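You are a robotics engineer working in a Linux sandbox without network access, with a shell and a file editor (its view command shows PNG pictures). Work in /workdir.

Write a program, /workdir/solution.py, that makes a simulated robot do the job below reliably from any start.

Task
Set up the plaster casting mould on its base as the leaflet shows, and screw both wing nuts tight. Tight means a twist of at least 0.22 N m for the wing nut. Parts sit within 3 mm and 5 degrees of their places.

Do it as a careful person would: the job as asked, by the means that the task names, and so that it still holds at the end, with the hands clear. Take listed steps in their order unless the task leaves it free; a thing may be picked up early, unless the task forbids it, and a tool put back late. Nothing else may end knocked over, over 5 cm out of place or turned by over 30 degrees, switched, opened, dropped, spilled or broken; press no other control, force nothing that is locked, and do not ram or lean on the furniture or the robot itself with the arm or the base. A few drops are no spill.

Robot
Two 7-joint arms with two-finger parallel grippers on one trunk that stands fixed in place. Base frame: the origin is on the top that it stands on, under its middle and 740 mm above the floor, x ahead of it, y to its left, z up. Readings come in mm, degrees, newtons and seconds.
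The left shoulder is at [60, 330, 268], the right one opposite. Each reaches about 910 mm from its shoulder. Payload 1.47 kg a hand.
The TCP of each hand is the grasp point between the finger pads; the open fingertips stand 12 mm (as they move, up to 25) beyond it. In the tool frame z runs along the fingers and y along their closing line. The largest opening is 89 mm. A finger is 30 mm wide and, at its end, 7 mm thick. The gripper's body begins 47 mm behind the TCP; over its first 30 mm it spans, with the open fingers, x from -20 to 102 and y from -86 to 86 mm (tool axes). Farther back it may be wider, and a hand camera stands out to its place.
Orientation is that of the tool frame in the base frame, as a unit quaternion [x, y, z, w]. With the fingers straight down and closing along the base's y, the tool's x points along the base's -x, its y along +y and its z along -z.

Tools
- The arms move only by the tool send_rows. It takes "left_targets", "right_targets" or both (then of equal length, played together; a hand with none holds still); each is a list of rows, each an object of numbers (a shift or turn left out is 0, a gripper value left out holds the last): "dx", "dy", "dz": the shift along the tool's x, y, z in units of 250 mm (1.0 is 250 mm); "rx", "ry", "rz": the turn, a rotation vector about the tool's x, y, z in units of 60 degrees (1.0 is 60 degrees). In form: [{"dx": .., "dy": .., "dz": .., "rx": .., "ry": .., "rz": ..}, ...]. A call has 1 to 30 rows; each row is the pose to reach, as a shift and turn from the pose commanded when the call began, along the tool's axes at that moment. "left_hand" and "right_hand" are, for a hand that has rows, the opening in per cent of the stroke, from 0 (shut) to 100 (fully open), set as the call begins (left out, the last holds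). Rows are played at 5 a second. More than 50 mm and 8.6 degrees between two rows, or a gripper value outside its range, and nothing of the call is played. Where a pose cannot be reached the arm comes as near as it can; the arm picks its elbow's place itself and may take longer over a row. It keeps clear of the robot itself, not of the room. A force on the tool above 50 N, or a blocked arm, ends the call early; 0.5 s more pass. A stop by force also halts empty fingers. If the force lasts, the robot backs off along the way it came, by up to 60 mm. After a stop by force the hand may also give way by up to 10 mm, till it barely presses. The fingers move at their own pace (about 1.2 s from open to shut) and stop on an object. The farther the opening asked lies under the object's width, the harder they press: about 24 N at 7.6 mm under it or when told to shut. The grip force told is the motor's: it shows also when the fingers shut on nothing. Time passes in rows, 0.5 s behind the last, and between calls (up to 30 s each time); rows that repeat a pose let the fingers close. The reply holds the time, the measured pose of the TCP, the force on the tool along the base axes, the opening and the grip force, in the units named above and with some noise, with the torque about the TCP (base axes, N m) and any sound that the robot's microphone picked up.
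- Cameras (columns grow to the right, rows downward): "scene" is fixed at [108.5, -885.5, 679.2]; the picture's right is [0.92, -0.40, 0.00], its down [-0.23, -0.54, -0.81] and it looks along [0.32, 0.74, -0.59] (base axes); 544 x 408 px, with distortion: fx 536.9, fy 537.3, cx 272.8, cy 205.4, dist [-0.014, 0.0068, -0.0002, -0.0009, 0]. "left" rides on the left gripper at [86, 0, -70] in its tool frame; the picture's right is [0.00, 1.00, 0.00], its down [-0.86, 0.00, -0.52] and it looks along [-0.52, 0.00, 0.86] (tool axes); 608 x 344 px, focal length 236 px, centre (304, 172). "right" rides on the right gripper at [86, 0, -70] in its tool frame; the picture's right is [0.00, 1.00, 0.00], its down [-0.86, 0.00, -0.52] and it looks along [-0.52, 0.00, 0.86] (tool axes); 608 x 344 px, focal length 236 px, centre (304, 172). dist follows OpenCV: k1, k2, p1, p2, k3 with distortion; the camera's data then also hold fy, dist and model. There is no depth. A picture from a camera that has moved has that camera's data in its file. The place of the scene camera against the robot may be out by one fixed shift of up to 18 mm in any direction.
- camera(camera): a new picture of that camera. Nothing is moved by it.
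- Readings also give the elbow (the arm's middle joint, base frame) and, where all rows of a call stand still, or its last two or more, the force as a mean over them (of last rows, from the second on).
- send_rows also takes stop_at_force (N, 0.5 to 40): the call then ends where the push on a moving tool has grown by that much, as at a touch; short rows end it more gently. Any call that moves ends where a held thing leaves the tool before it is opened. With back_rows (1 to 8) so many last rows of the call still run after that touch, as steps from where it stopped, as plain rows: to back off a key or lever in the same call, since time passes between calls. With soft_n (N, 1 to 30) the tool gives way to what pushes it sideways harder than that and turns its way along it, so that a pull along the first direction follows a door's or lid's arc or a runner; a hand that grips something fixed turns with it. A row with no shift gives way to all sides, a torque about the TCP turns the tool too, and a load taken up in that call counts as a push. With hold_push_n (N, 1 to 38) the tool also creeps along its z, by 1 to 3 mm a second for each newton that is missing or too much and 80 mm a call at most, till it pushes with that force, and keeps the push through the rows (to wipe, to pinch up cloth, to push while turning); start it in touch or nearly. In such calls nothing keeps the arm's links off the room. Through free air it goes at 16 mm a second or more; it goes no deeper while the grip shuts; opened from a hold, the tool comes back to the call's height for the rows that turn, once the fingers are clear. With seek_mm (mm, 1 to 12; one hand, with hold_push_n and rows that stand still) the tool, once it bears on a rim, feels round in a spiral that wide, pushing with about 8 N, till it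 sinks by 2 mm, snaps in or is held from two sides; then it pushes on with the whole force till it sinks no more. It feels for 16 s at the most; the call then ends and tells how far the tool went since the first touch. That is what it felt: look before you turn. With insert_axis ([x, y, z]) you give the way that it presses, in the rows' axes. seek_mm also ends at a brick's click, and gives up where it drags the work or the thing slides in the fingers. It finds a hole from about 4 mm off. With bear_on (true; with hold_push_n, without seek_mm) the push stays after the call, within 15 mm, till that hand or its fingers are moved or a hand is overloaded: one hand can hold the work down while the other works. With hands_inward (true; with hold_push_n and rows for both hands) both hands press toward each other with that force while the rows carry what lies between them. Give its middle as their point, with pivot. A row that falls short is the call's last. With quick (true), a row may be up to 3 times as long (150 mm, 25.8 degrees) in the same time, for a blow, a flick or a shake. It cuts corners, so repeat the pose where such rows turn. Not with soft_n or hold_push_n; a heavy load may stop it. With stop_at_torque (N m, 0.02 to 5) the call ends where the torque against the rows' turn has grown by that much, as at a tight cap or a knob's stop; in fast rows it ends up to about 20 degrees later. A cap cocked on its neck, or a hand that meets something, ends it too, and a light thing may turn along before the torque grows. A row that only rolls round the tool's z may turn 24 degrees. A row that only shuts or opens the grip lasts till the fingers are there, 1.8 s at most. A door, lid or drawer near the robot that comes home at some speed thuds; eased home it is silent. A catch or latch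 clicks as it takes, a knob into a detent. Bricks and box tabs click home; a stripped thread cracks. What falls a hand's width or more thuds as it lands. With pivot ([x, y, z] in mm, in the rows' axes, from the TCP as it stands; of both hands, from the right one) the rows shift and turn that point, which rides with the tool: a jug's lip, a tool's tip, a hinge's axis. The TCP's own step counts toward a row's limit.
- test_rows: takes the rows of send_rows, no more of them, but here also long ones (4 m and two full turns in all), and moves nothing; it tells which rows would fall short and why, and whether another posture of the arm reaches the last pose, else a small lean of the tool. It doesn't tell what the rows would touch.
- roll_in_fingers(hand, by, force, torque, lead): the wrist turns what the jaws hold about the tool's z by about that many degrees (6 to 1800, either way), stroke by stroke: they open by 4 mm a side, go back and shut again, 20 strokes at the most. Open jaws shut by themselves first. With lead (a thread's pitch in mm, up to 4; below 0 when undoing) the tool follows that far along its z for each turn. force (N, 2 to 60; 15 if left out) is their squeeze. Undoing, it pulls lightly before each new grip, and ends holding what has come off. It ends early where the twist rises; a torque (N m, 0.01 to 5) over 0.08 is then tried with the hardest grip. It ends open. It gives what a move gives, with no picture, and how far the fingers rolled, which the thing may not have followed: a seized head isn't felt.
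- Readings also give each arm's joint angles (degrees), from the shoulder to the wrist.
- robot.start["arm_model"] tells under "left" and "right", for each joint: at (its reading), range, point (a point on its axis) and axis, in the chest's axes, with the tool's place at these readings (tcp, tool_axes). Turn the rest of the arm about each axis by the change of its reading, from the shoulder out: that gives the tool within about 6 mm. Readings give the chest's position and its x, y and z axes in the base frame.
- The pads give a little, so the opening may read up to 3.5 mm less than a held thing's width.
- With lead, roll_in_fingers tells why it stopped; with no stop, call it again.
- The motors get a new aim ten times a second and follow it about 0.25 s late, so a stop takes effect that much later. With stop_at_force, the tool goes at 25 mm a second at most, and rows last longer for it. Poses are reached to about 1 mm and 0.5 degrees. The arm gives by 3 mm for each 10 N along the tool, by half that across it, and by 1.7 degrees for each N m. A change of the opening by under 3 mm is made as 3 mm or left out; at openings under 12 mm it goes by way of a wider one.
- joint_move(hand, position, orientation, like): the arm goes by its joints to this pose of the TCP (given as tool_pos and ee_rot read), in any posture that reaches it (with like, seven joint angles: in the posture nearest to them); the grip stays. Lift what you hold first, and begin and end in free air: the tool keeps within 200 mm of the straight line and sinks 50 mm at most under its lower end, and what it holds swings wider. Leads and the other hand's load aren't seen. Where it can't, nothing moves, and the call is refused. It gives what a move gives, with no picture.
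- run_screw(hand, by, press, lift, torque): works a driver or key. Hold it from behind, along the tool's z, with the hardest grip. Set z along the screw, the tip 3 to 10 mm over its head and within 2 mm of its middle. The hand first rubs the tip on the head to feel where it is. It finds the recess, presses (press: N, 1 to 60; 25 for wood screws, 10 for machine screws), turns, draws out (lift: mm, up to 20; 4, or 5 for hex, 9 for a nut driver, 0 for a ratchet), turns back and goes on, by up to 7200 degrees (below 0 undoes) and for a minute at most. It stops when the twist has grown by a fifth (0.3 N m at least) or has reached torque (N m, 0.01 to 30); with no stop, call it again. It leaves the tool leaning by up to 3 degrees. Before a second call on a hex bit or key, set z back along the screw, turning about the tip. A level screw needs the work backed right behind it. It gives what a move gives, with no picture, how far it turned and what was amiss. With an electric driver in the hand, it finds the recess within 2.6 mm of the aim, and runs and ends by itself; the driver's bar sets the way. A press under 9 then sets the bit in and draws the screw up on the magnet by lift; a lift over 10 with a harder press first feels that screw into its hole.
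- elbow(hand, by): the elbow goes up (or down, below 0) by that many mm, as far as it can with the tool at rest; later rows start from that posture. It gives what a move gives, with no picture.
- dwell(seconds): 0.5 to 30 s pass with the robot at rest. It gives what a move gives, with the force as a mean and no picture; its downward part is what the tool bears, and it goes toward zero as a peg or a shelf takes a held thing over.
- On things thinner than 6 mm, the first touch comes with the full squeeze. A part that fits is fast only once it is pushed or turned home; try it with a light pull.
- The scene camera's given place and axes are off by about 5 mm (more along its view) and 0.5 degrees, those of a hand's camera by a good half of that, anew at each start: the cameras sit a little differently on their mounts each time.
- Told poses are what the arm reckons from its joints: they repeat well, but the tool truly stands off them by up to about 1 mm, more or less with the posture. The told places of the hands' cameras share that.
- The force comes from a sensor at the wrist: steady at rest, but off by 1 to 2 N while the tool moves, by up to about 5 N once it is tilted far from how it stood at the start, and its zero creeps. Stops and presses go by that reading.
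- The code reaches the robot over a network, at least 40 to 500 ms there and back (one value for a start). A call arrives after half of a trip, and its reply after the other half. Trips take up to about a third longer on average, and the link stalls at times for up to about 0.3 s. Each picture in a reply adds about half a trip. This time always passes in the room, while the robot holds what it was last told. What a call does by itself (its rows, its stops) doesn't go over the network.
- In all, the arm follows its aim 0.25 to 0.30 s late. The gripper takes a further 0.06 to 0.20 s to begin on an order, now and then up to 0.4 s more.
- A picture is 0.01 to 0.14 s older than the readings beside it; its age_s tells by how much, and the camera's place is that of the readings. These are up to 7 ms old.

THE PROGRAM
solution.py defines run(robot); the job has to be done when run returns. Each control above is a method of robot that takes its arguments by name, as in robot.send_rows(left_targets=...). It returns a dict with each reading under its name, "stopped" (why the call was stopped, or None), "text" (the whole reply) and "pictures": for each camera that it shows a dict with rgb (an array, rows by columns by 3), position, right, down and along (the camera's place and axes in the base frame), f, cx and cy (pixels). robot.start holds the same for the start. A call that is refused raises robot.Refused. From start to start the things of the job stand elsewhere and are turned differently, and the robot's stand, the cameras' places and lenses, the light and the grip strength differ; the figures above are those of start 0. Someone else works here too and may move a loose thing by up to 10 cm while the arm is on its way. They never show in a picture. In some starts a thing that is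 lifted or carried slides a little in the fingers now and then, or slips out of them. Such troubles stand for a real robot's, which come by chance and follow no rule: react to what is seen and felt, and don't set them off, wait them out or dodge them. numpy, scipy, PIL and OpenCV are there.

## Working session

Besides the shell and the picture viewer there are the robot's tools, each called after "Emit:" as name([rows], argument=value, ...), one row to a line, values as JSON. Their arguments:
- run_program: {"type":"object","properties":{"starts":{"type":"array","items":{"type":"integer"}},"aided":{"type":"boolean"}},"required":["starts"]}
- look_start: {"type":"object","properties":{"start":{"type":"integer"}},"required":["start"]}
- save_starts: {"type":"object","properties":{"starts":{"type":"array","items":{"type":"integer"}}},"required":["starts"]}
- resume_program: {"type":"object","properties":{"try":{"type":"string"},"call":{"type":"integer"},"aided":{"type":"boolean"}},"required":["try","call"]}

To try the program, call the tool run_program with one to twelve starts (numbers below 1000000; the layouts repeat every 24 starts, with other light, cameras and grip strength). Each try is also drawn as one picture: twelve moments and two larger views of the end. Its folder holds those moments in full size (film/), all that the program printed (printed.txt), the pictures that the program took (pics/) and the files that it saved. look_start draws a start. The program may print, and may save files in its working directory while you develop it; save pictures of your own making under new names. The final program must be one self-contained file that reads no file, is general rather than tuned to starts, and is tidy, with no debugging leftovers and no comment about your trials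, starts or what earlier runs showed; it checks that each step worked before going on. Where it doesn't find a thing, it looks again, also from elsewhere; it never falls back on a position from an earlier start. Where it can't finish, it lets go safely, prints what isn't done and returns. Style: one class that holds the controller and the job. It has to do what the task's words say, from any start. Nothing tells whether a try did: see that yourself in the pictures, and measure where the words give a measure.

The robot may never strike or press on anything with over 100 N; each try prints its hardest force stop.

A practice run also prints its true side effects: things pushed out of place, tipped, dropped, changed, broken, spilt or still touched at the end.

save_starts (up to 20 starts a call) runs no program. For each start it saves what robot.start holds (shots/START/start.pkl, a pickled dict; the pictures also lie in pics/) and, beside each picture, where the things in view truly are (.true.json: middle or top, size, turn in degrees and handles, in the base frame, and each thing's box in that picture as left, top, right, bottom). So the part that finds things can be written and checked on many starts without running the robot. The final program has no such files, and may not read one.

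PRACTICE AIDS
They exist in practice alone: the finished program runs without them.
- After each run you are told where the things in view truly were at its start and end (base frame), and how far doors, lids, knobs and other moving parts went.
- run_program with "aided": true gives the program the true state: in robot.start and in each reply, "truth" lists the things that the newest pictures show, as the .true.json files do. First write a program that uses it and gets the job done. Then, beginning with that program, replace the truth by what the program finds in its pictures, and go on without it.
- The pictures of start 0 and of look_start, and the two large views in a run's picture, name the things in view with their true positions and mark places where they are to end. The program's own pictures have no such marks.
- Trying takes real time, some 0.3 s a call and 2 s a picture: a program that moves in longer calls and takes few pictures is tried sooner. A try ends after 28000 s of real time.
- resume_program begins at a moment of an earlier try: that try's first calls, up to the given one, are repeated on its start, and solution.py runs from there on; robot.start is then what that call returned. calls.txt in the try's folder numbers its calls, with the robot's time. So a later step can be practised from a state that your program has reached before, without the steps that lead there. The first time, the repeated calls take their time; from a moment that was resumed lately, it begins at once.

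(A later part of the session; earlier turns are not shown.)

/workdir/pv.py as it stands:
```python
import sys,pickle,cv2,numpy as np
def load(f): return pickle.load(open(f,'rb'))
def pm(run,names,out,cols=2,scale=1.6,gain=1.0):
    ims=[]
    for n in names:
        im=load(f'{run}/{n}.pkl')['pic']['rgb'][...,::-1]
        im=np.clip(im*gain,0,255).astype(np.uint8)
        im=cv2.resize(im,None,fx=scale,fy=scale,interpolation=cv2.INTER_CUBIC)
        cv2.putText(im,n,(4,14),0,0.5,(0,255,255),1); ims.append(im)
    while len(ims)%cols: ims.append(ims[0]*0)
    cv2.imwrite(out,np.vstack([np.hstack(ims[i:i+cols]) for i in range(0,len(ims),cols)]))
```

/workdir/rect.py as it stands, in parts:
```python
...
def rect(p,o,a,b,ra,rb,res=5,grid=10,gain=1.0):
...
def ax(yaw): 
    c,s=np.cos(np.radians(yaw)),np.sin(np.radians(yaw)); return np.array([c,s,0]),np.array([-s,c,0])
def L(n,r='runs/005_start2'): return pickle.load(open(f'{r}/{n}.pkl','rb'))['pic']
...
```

```bash
cd /workdir; grep -E '^(go|jump|grip)' runs/007_start2/printed.txt | cut -c1-130 | awk '/grip/ || !/None/' | head -60; grep -E '^(go|jump|grip) left' runs/007_start2/printed.txt | tail -14 | cut -c1-140; python3 -c "
from pv import *
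r='runs/007_start2'
pm(r,['long','long_own','end','end_own','clamp','clamp_own','clampu','mould','mould_own'],'v/a.png',cols=3,scale=1.05,gain=1.3)
pm(r,['nv0','nv1','nv2','nv3','nut0','nut0_own'],'v/b.png',cols=3,scale=1.05)
"
```

```text
grip right 28.089887640449437 25.6 0.0 6.9 [417.1, -114.7, 219.8] [0.2, 0.1, 0.2]
grip right 0 8.8 28.0 11.6 [416.9, -115.0, 65.0] [0.1, -0.3, 0.2]
grip right 0 8.8 28.4 14.3 [416.9, -115.1, 220.0] [0.0, 0.0, -0.6]
go right [ 417.  -115.    62.8] err [0.3 0.1 2.1] 0.11 stopped in row 1 (right hand): the force on the tool changed by as much as 
grip right 28.089887640449437 25.3 0.1 34.7 [417.3, -115.0, 64.8] [0.2, 0.1, 0.0]
grip right 28.089887640449437 25.3 0.0 40.4 [280.1, -303.9, 220.2] [0.1, 0.0, 0.0]
grip right 0 8.8 28.1 45.3 [279.4, -304.2, 59.4] [0.2, 0.0, 0.1]
grip right 0 8.8 27.9 47.8 [280.1, -303.7, 219.4] [0.4, 0.0, -0.4]
go right [ 280.  -304.    57.8] err [ 0.2 -0.1  7.8] 0.2 stopped in row 1 (right hand): the force on the tool changed by as much a
grip right 28.089887640449437 24.8 0.1 68.3 [280.2, -304.2, 65.5] [0.2, 0.0, 0.0]
grip right 44.9438202247191 40.0 0.0 72.9 [393.8, -344.8, 219.8] [0.2, 0.0, 0.0]
grip right 0 24.0 28.1 77.5 [393.5, -344.6, 60.8] [0.1, -0.2, 0.3]
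grip right 0 24.0 28.0 80.2 [393.6, -344.4, 220.1] [0.0, 0.1, -0.4]
go right [ 393.4 -344.4   58.9] err [-0.3  0.4  4.3] 0.18 stopped in row 1 (right hand): the force on the tool changed by as much 
grip right 44.9438202247191 39.7 0.0 106.5 [393.7, -344.6, 63.1] [0.3, -0.2, 0.0]
grip left 71.91011235955057 64.0 0.1 114.2 [233.7, 80.9, 220.0] [0.1, -0.1, 0.0]
grip left 0 46.4 27.0 119.7 [233.9, 80.9, 27.4] [-0.9, 0.8, 2.6]
grip left 0 46.4 26.8 122.4 [233.8, 80.9, 219.9] [0.2, -0.2, -1.1]
go left [234.   81.   24.9] err [-0.3 -0.5  2.7] 0.17 stopped in row 1 (left hand): the force on the tool changed by as much as wa
grip left 71.91011235955057 64.0 0.0 140.1 [233.7, 80.5, 27.6] [-0.1, -0.2, 0.4]
grip left 100 88.8 0.1 143.4 [234.0, 81.1, 222.6] [0.2, -0.2, -0.2]
grip left 56.17977528089887 49.9 0.0 177.2 [397.5, 90.3, 220.0] [0.5, 0.2, -0.4]
grip left 0 0.0 20.7 182.3 [397.4, 90.3, 26.3] [0.0, 0.2, 0.3]
grip left 0 0.0 21.3 185.0 [397.2, 89.9, 220.1] [0.3, 0.0, 0.0]
jump left [417.9 134.9 177.5] err [-0.1 -0.1  0.1] 0.33 None 169.7 [32.8, -8.2, -4.5, 134.6, 0.4, 53.7, -86.9] [ 28.  -8.   0. 135.   1.  53
go left [417.9 134.9  57.5] err [ 0.2 -0.1 -0.6] 0.2 None 171.0 [32.3, 6.4, -3.9, 141.5, 2.8, 32.2, -88.9] []
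go left [417.9 134.9 177.5] err [ 0.2  0.1 -0. ] 0.19 None 172.7 [31.7, -8.4, -3.5, 134.9, 0.7, 53.3, -87.1] []
jump left [397.  90. 220.] err [0.5 0.2 0. ] 0.35 None 175.6 [33.0, -10.1, 2.2, 129.2, 0.7, 60.7, 9.7] [ 35. -10.   0. 129.   0.  61.  10.] 
grip left 56.17977528089887 49.9 0.0 177.2 [397.5, 90.3, 220.0] [0.5, 0.2, -0.4]
go left [397.   90.   51.3] err [0.3 0.  0.7] 0.24 None 178.8 [32.3, 8.1, 3.0, 140.5, -0.4, 31.3, 10.5] []
go left [397.   90.   26.3] err [ 0.3  0.4 -0.2] 0.27 None 180.5 [36.7, 12.2, -1.3, 140.9, 1.1, 26.7, 9.3] []
grip left 0 0.0 20.7 182.3 [397.4, 90.3, 26.3] [0.0, 0.2, 0.3]
go left [397  90 220] err [-0.2  0.6 -0.5] 0.33 None 184.0 [35.7, -10.3, -0.4, 129.6, 0.1, 60.4, 10.1] []
grip left 0 0.0 21.3 185.0 [397.2, 89.9, 220.1] [0.3, 0.0, 0.0]
jump left [330.  60. 260.] err [ 0.1 -0.2  0.6] 0.26 None 187.1 [45.3, -18.2, -0.3, 130.1, 0.0, 67.9, -44.9] [ 45. -18.   0. 130.   0.  68. 
jump left [330.  60. 260.] err [-0.2 -0.3 -0.3] 0.16 None 195.4 [40.9, -18.1, 3.7, 130.1, 1.2, 67.9, 43.9] [ 45. -18.   0. 130.   0.  68.  4
jump left [330.  60. 260.] err [-0.3 -0.4 -0.3] 0.3 None 202.5 [44.4, -18.1, 0.7, 130.0, 0.0, 68.0, 135.2] [ 45. -18.   0. 130.   0.  68. 13
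jump left [330.  60. 260.] err [-0.1  0.2  0.4] 0.12 None 209.3 [19.5, -32.2, 0.1, 157.1, 73.5, 58.4, 65.2] [ 20. -32.   0. 157.  73.  58.  
```

View /workdir/v/a.png

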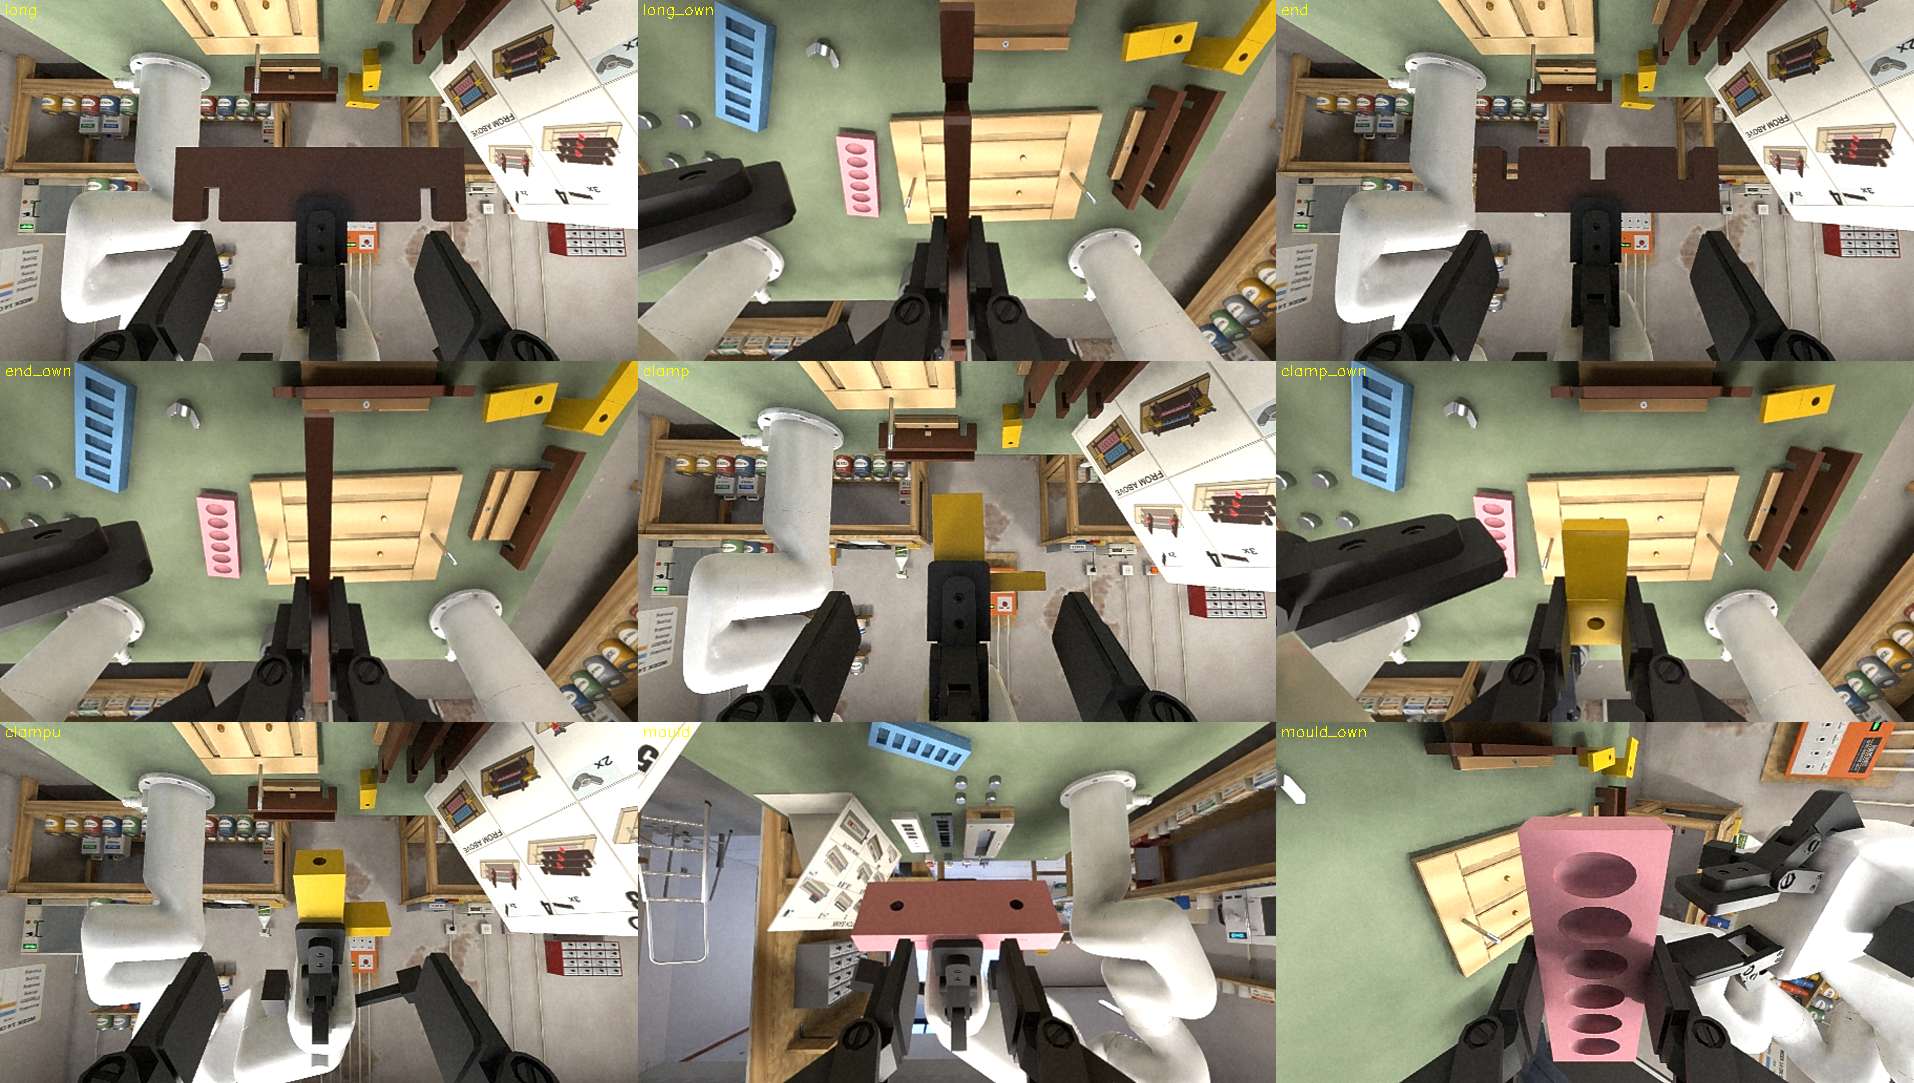

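View /workdir/v/b.png

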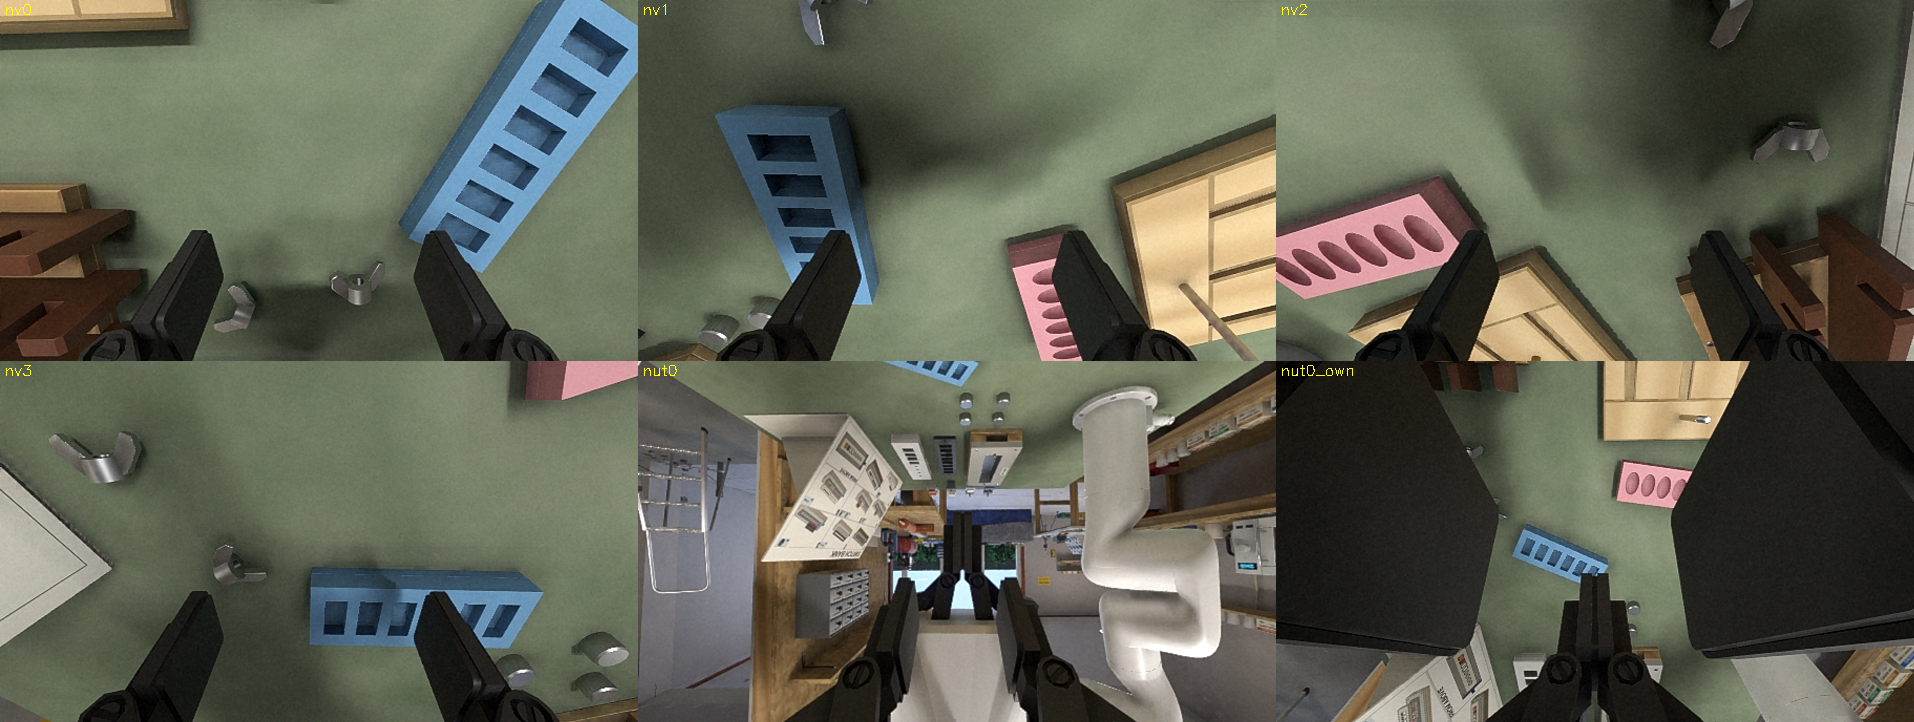

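```bash
cd /workdir; python3 - <<'E'
from rect import *
r='runs/007_start2'
def T(n):
    M=np.load(f'{r}/{n}_pose.npy'); return L(n,r),M[:,3],M[:,:3]
ims=[]
for n in ('long','end'):
    p,t,R=T(n); sg=np.sign((p['position']-t)@R[:,1])
    ims.append(rect(p,t+R[:,1]*4.5*sg,R[:,0],-R[:,2],(-105,105),(-68,0),8,5,gain=1.5))
p,t,R=T('clamp'); sg=np.sign((p['position']-t)@R[:,1])
a=rect(p,t+R[:,1]*12*sg,R[:,0],-R[:,2],(-55,25),(-70,5),7,5,gain=1.3)
p,t,R=T('mould')
b=rect(p,t+R[:,2]*27.4,R[:,0],R[:,1],(-80,80),(-37.5,37.5),7,5,gain=1.3)
ims.append(np.hstack([a,b]))
cv2.imwrite('v/a.png',np.vstack(ims))
E
```

```text
(no output)
```

View /workdir/v/a.png

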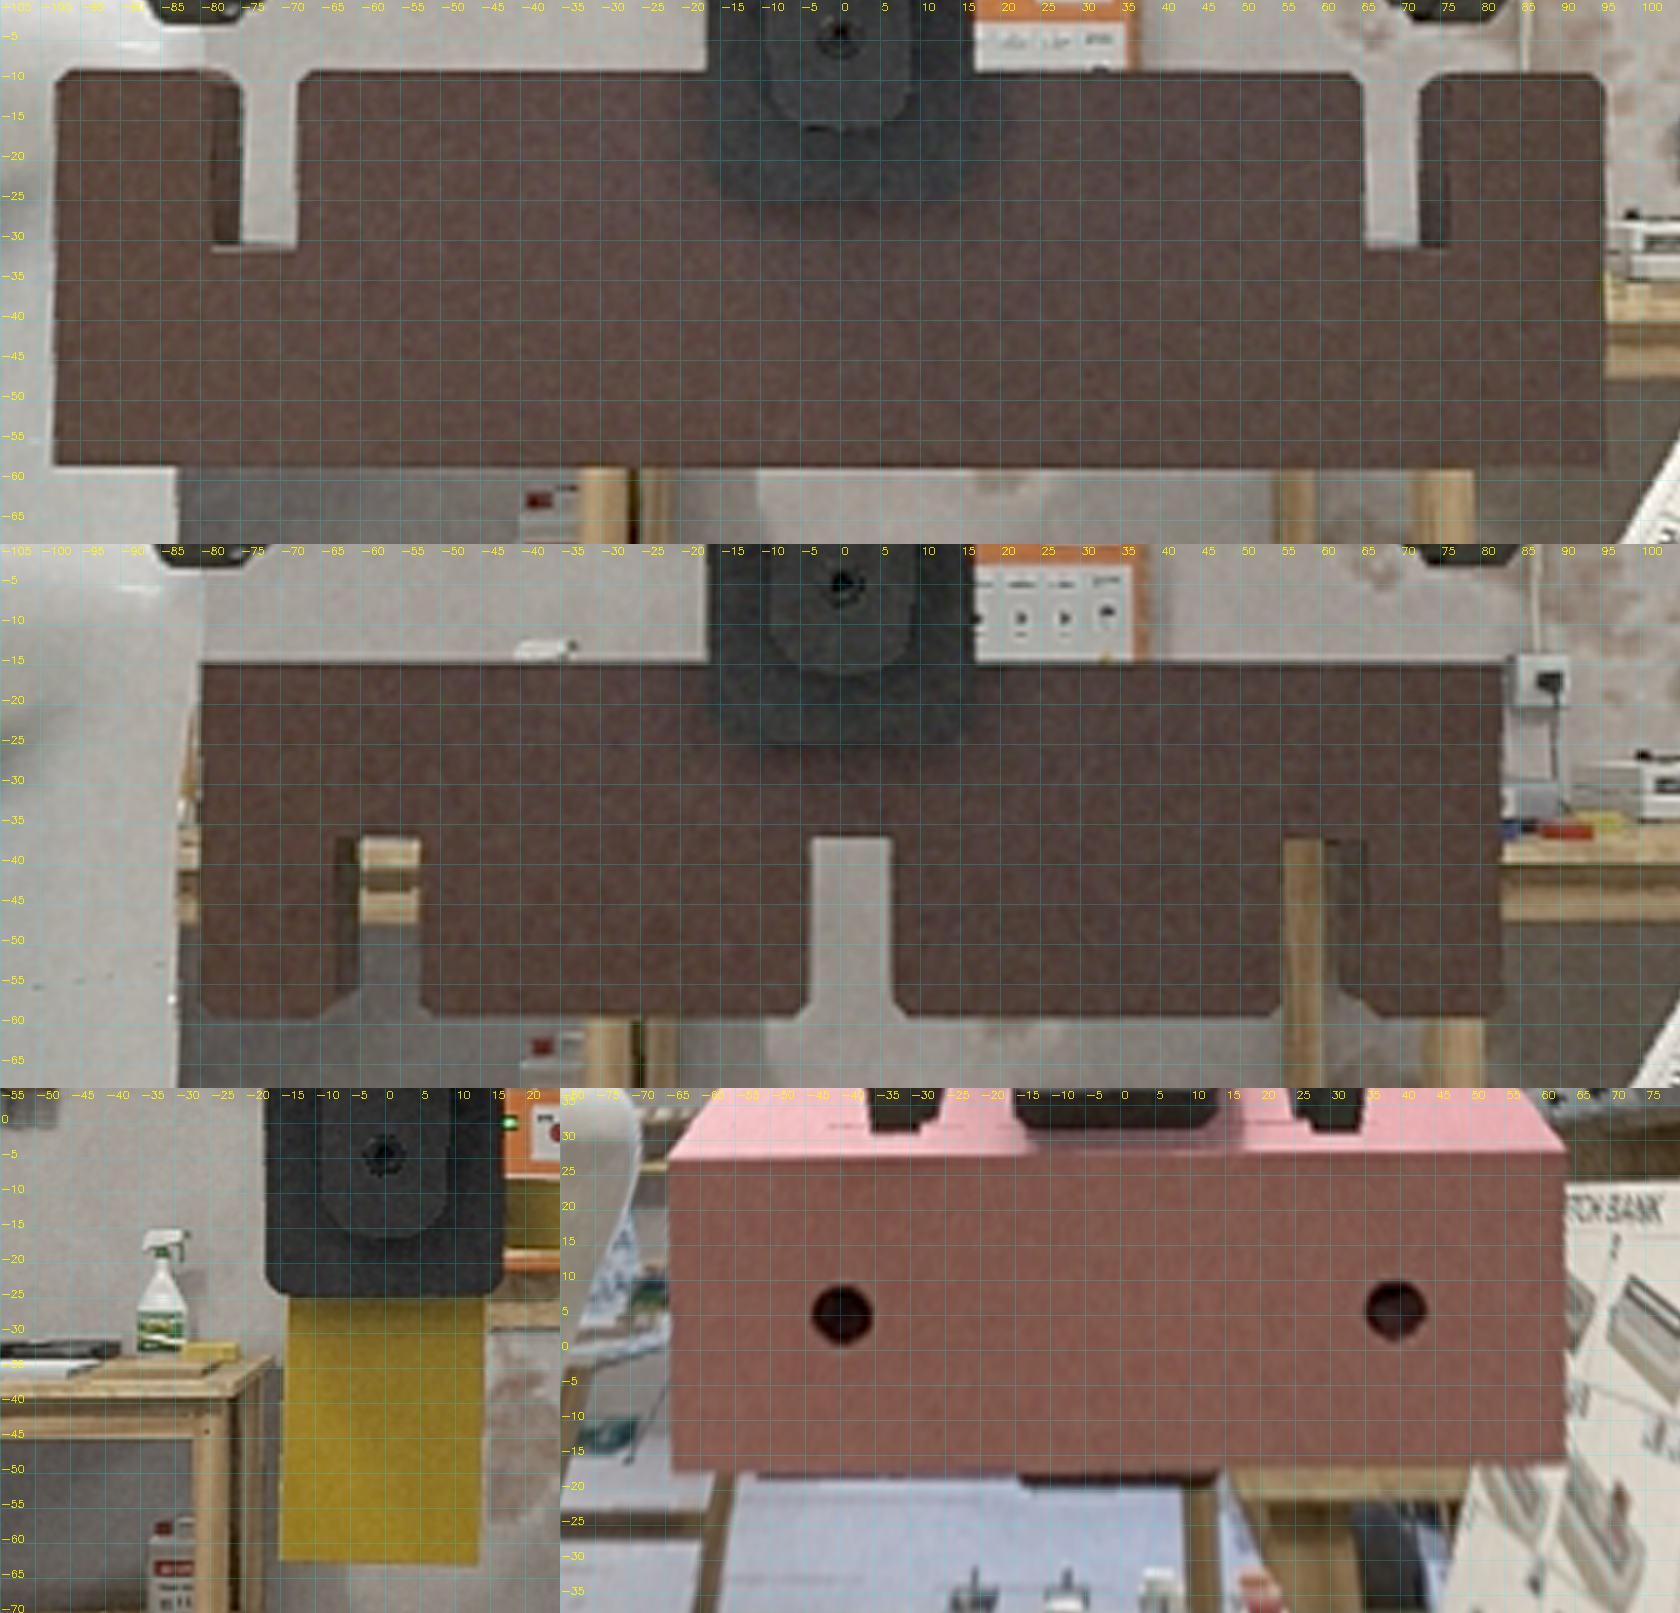

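```bash
cd /workdir
python3 - <<'E'
from rect import *
r='runs/007_start2'
ims=[]
for p,c,yaw in ((L('nut0'),(397,90),-115),(L('nut1'),(397,90),-115),(L('nut2'),(480,38),-23),(L('long0'),(480,38),-23),(L('nv3',r),(480,38),-23),(L('nv2',r),(480,38),-23),(L('nv0',r),(460,114),-86),(L('nv3',r),(460,114),-86)):
    a,b=ax(yaw)
    ims.append(rect(p,[*c,10.5],a,b,(-25,25),(-20,20),9,5,gain=1.3))
    d=p['position']-[*c,8]; print(np.round([d@a,d@b,d[2]]))
cv2.imwrite('v/a.png',np.vstack([np.hstack(ims[:4]),np.hstack(ims[4:])]))
E
```

```text
[ 11. -24. 145.]
[-54. -37. 129.]
[-41.  12. 154.]
[-38. -15. 196.]
[-98. -20. 120.]
[-96.  51. 121.]
[  17. -101.  135.]
[ 51. -82. 120.]
```

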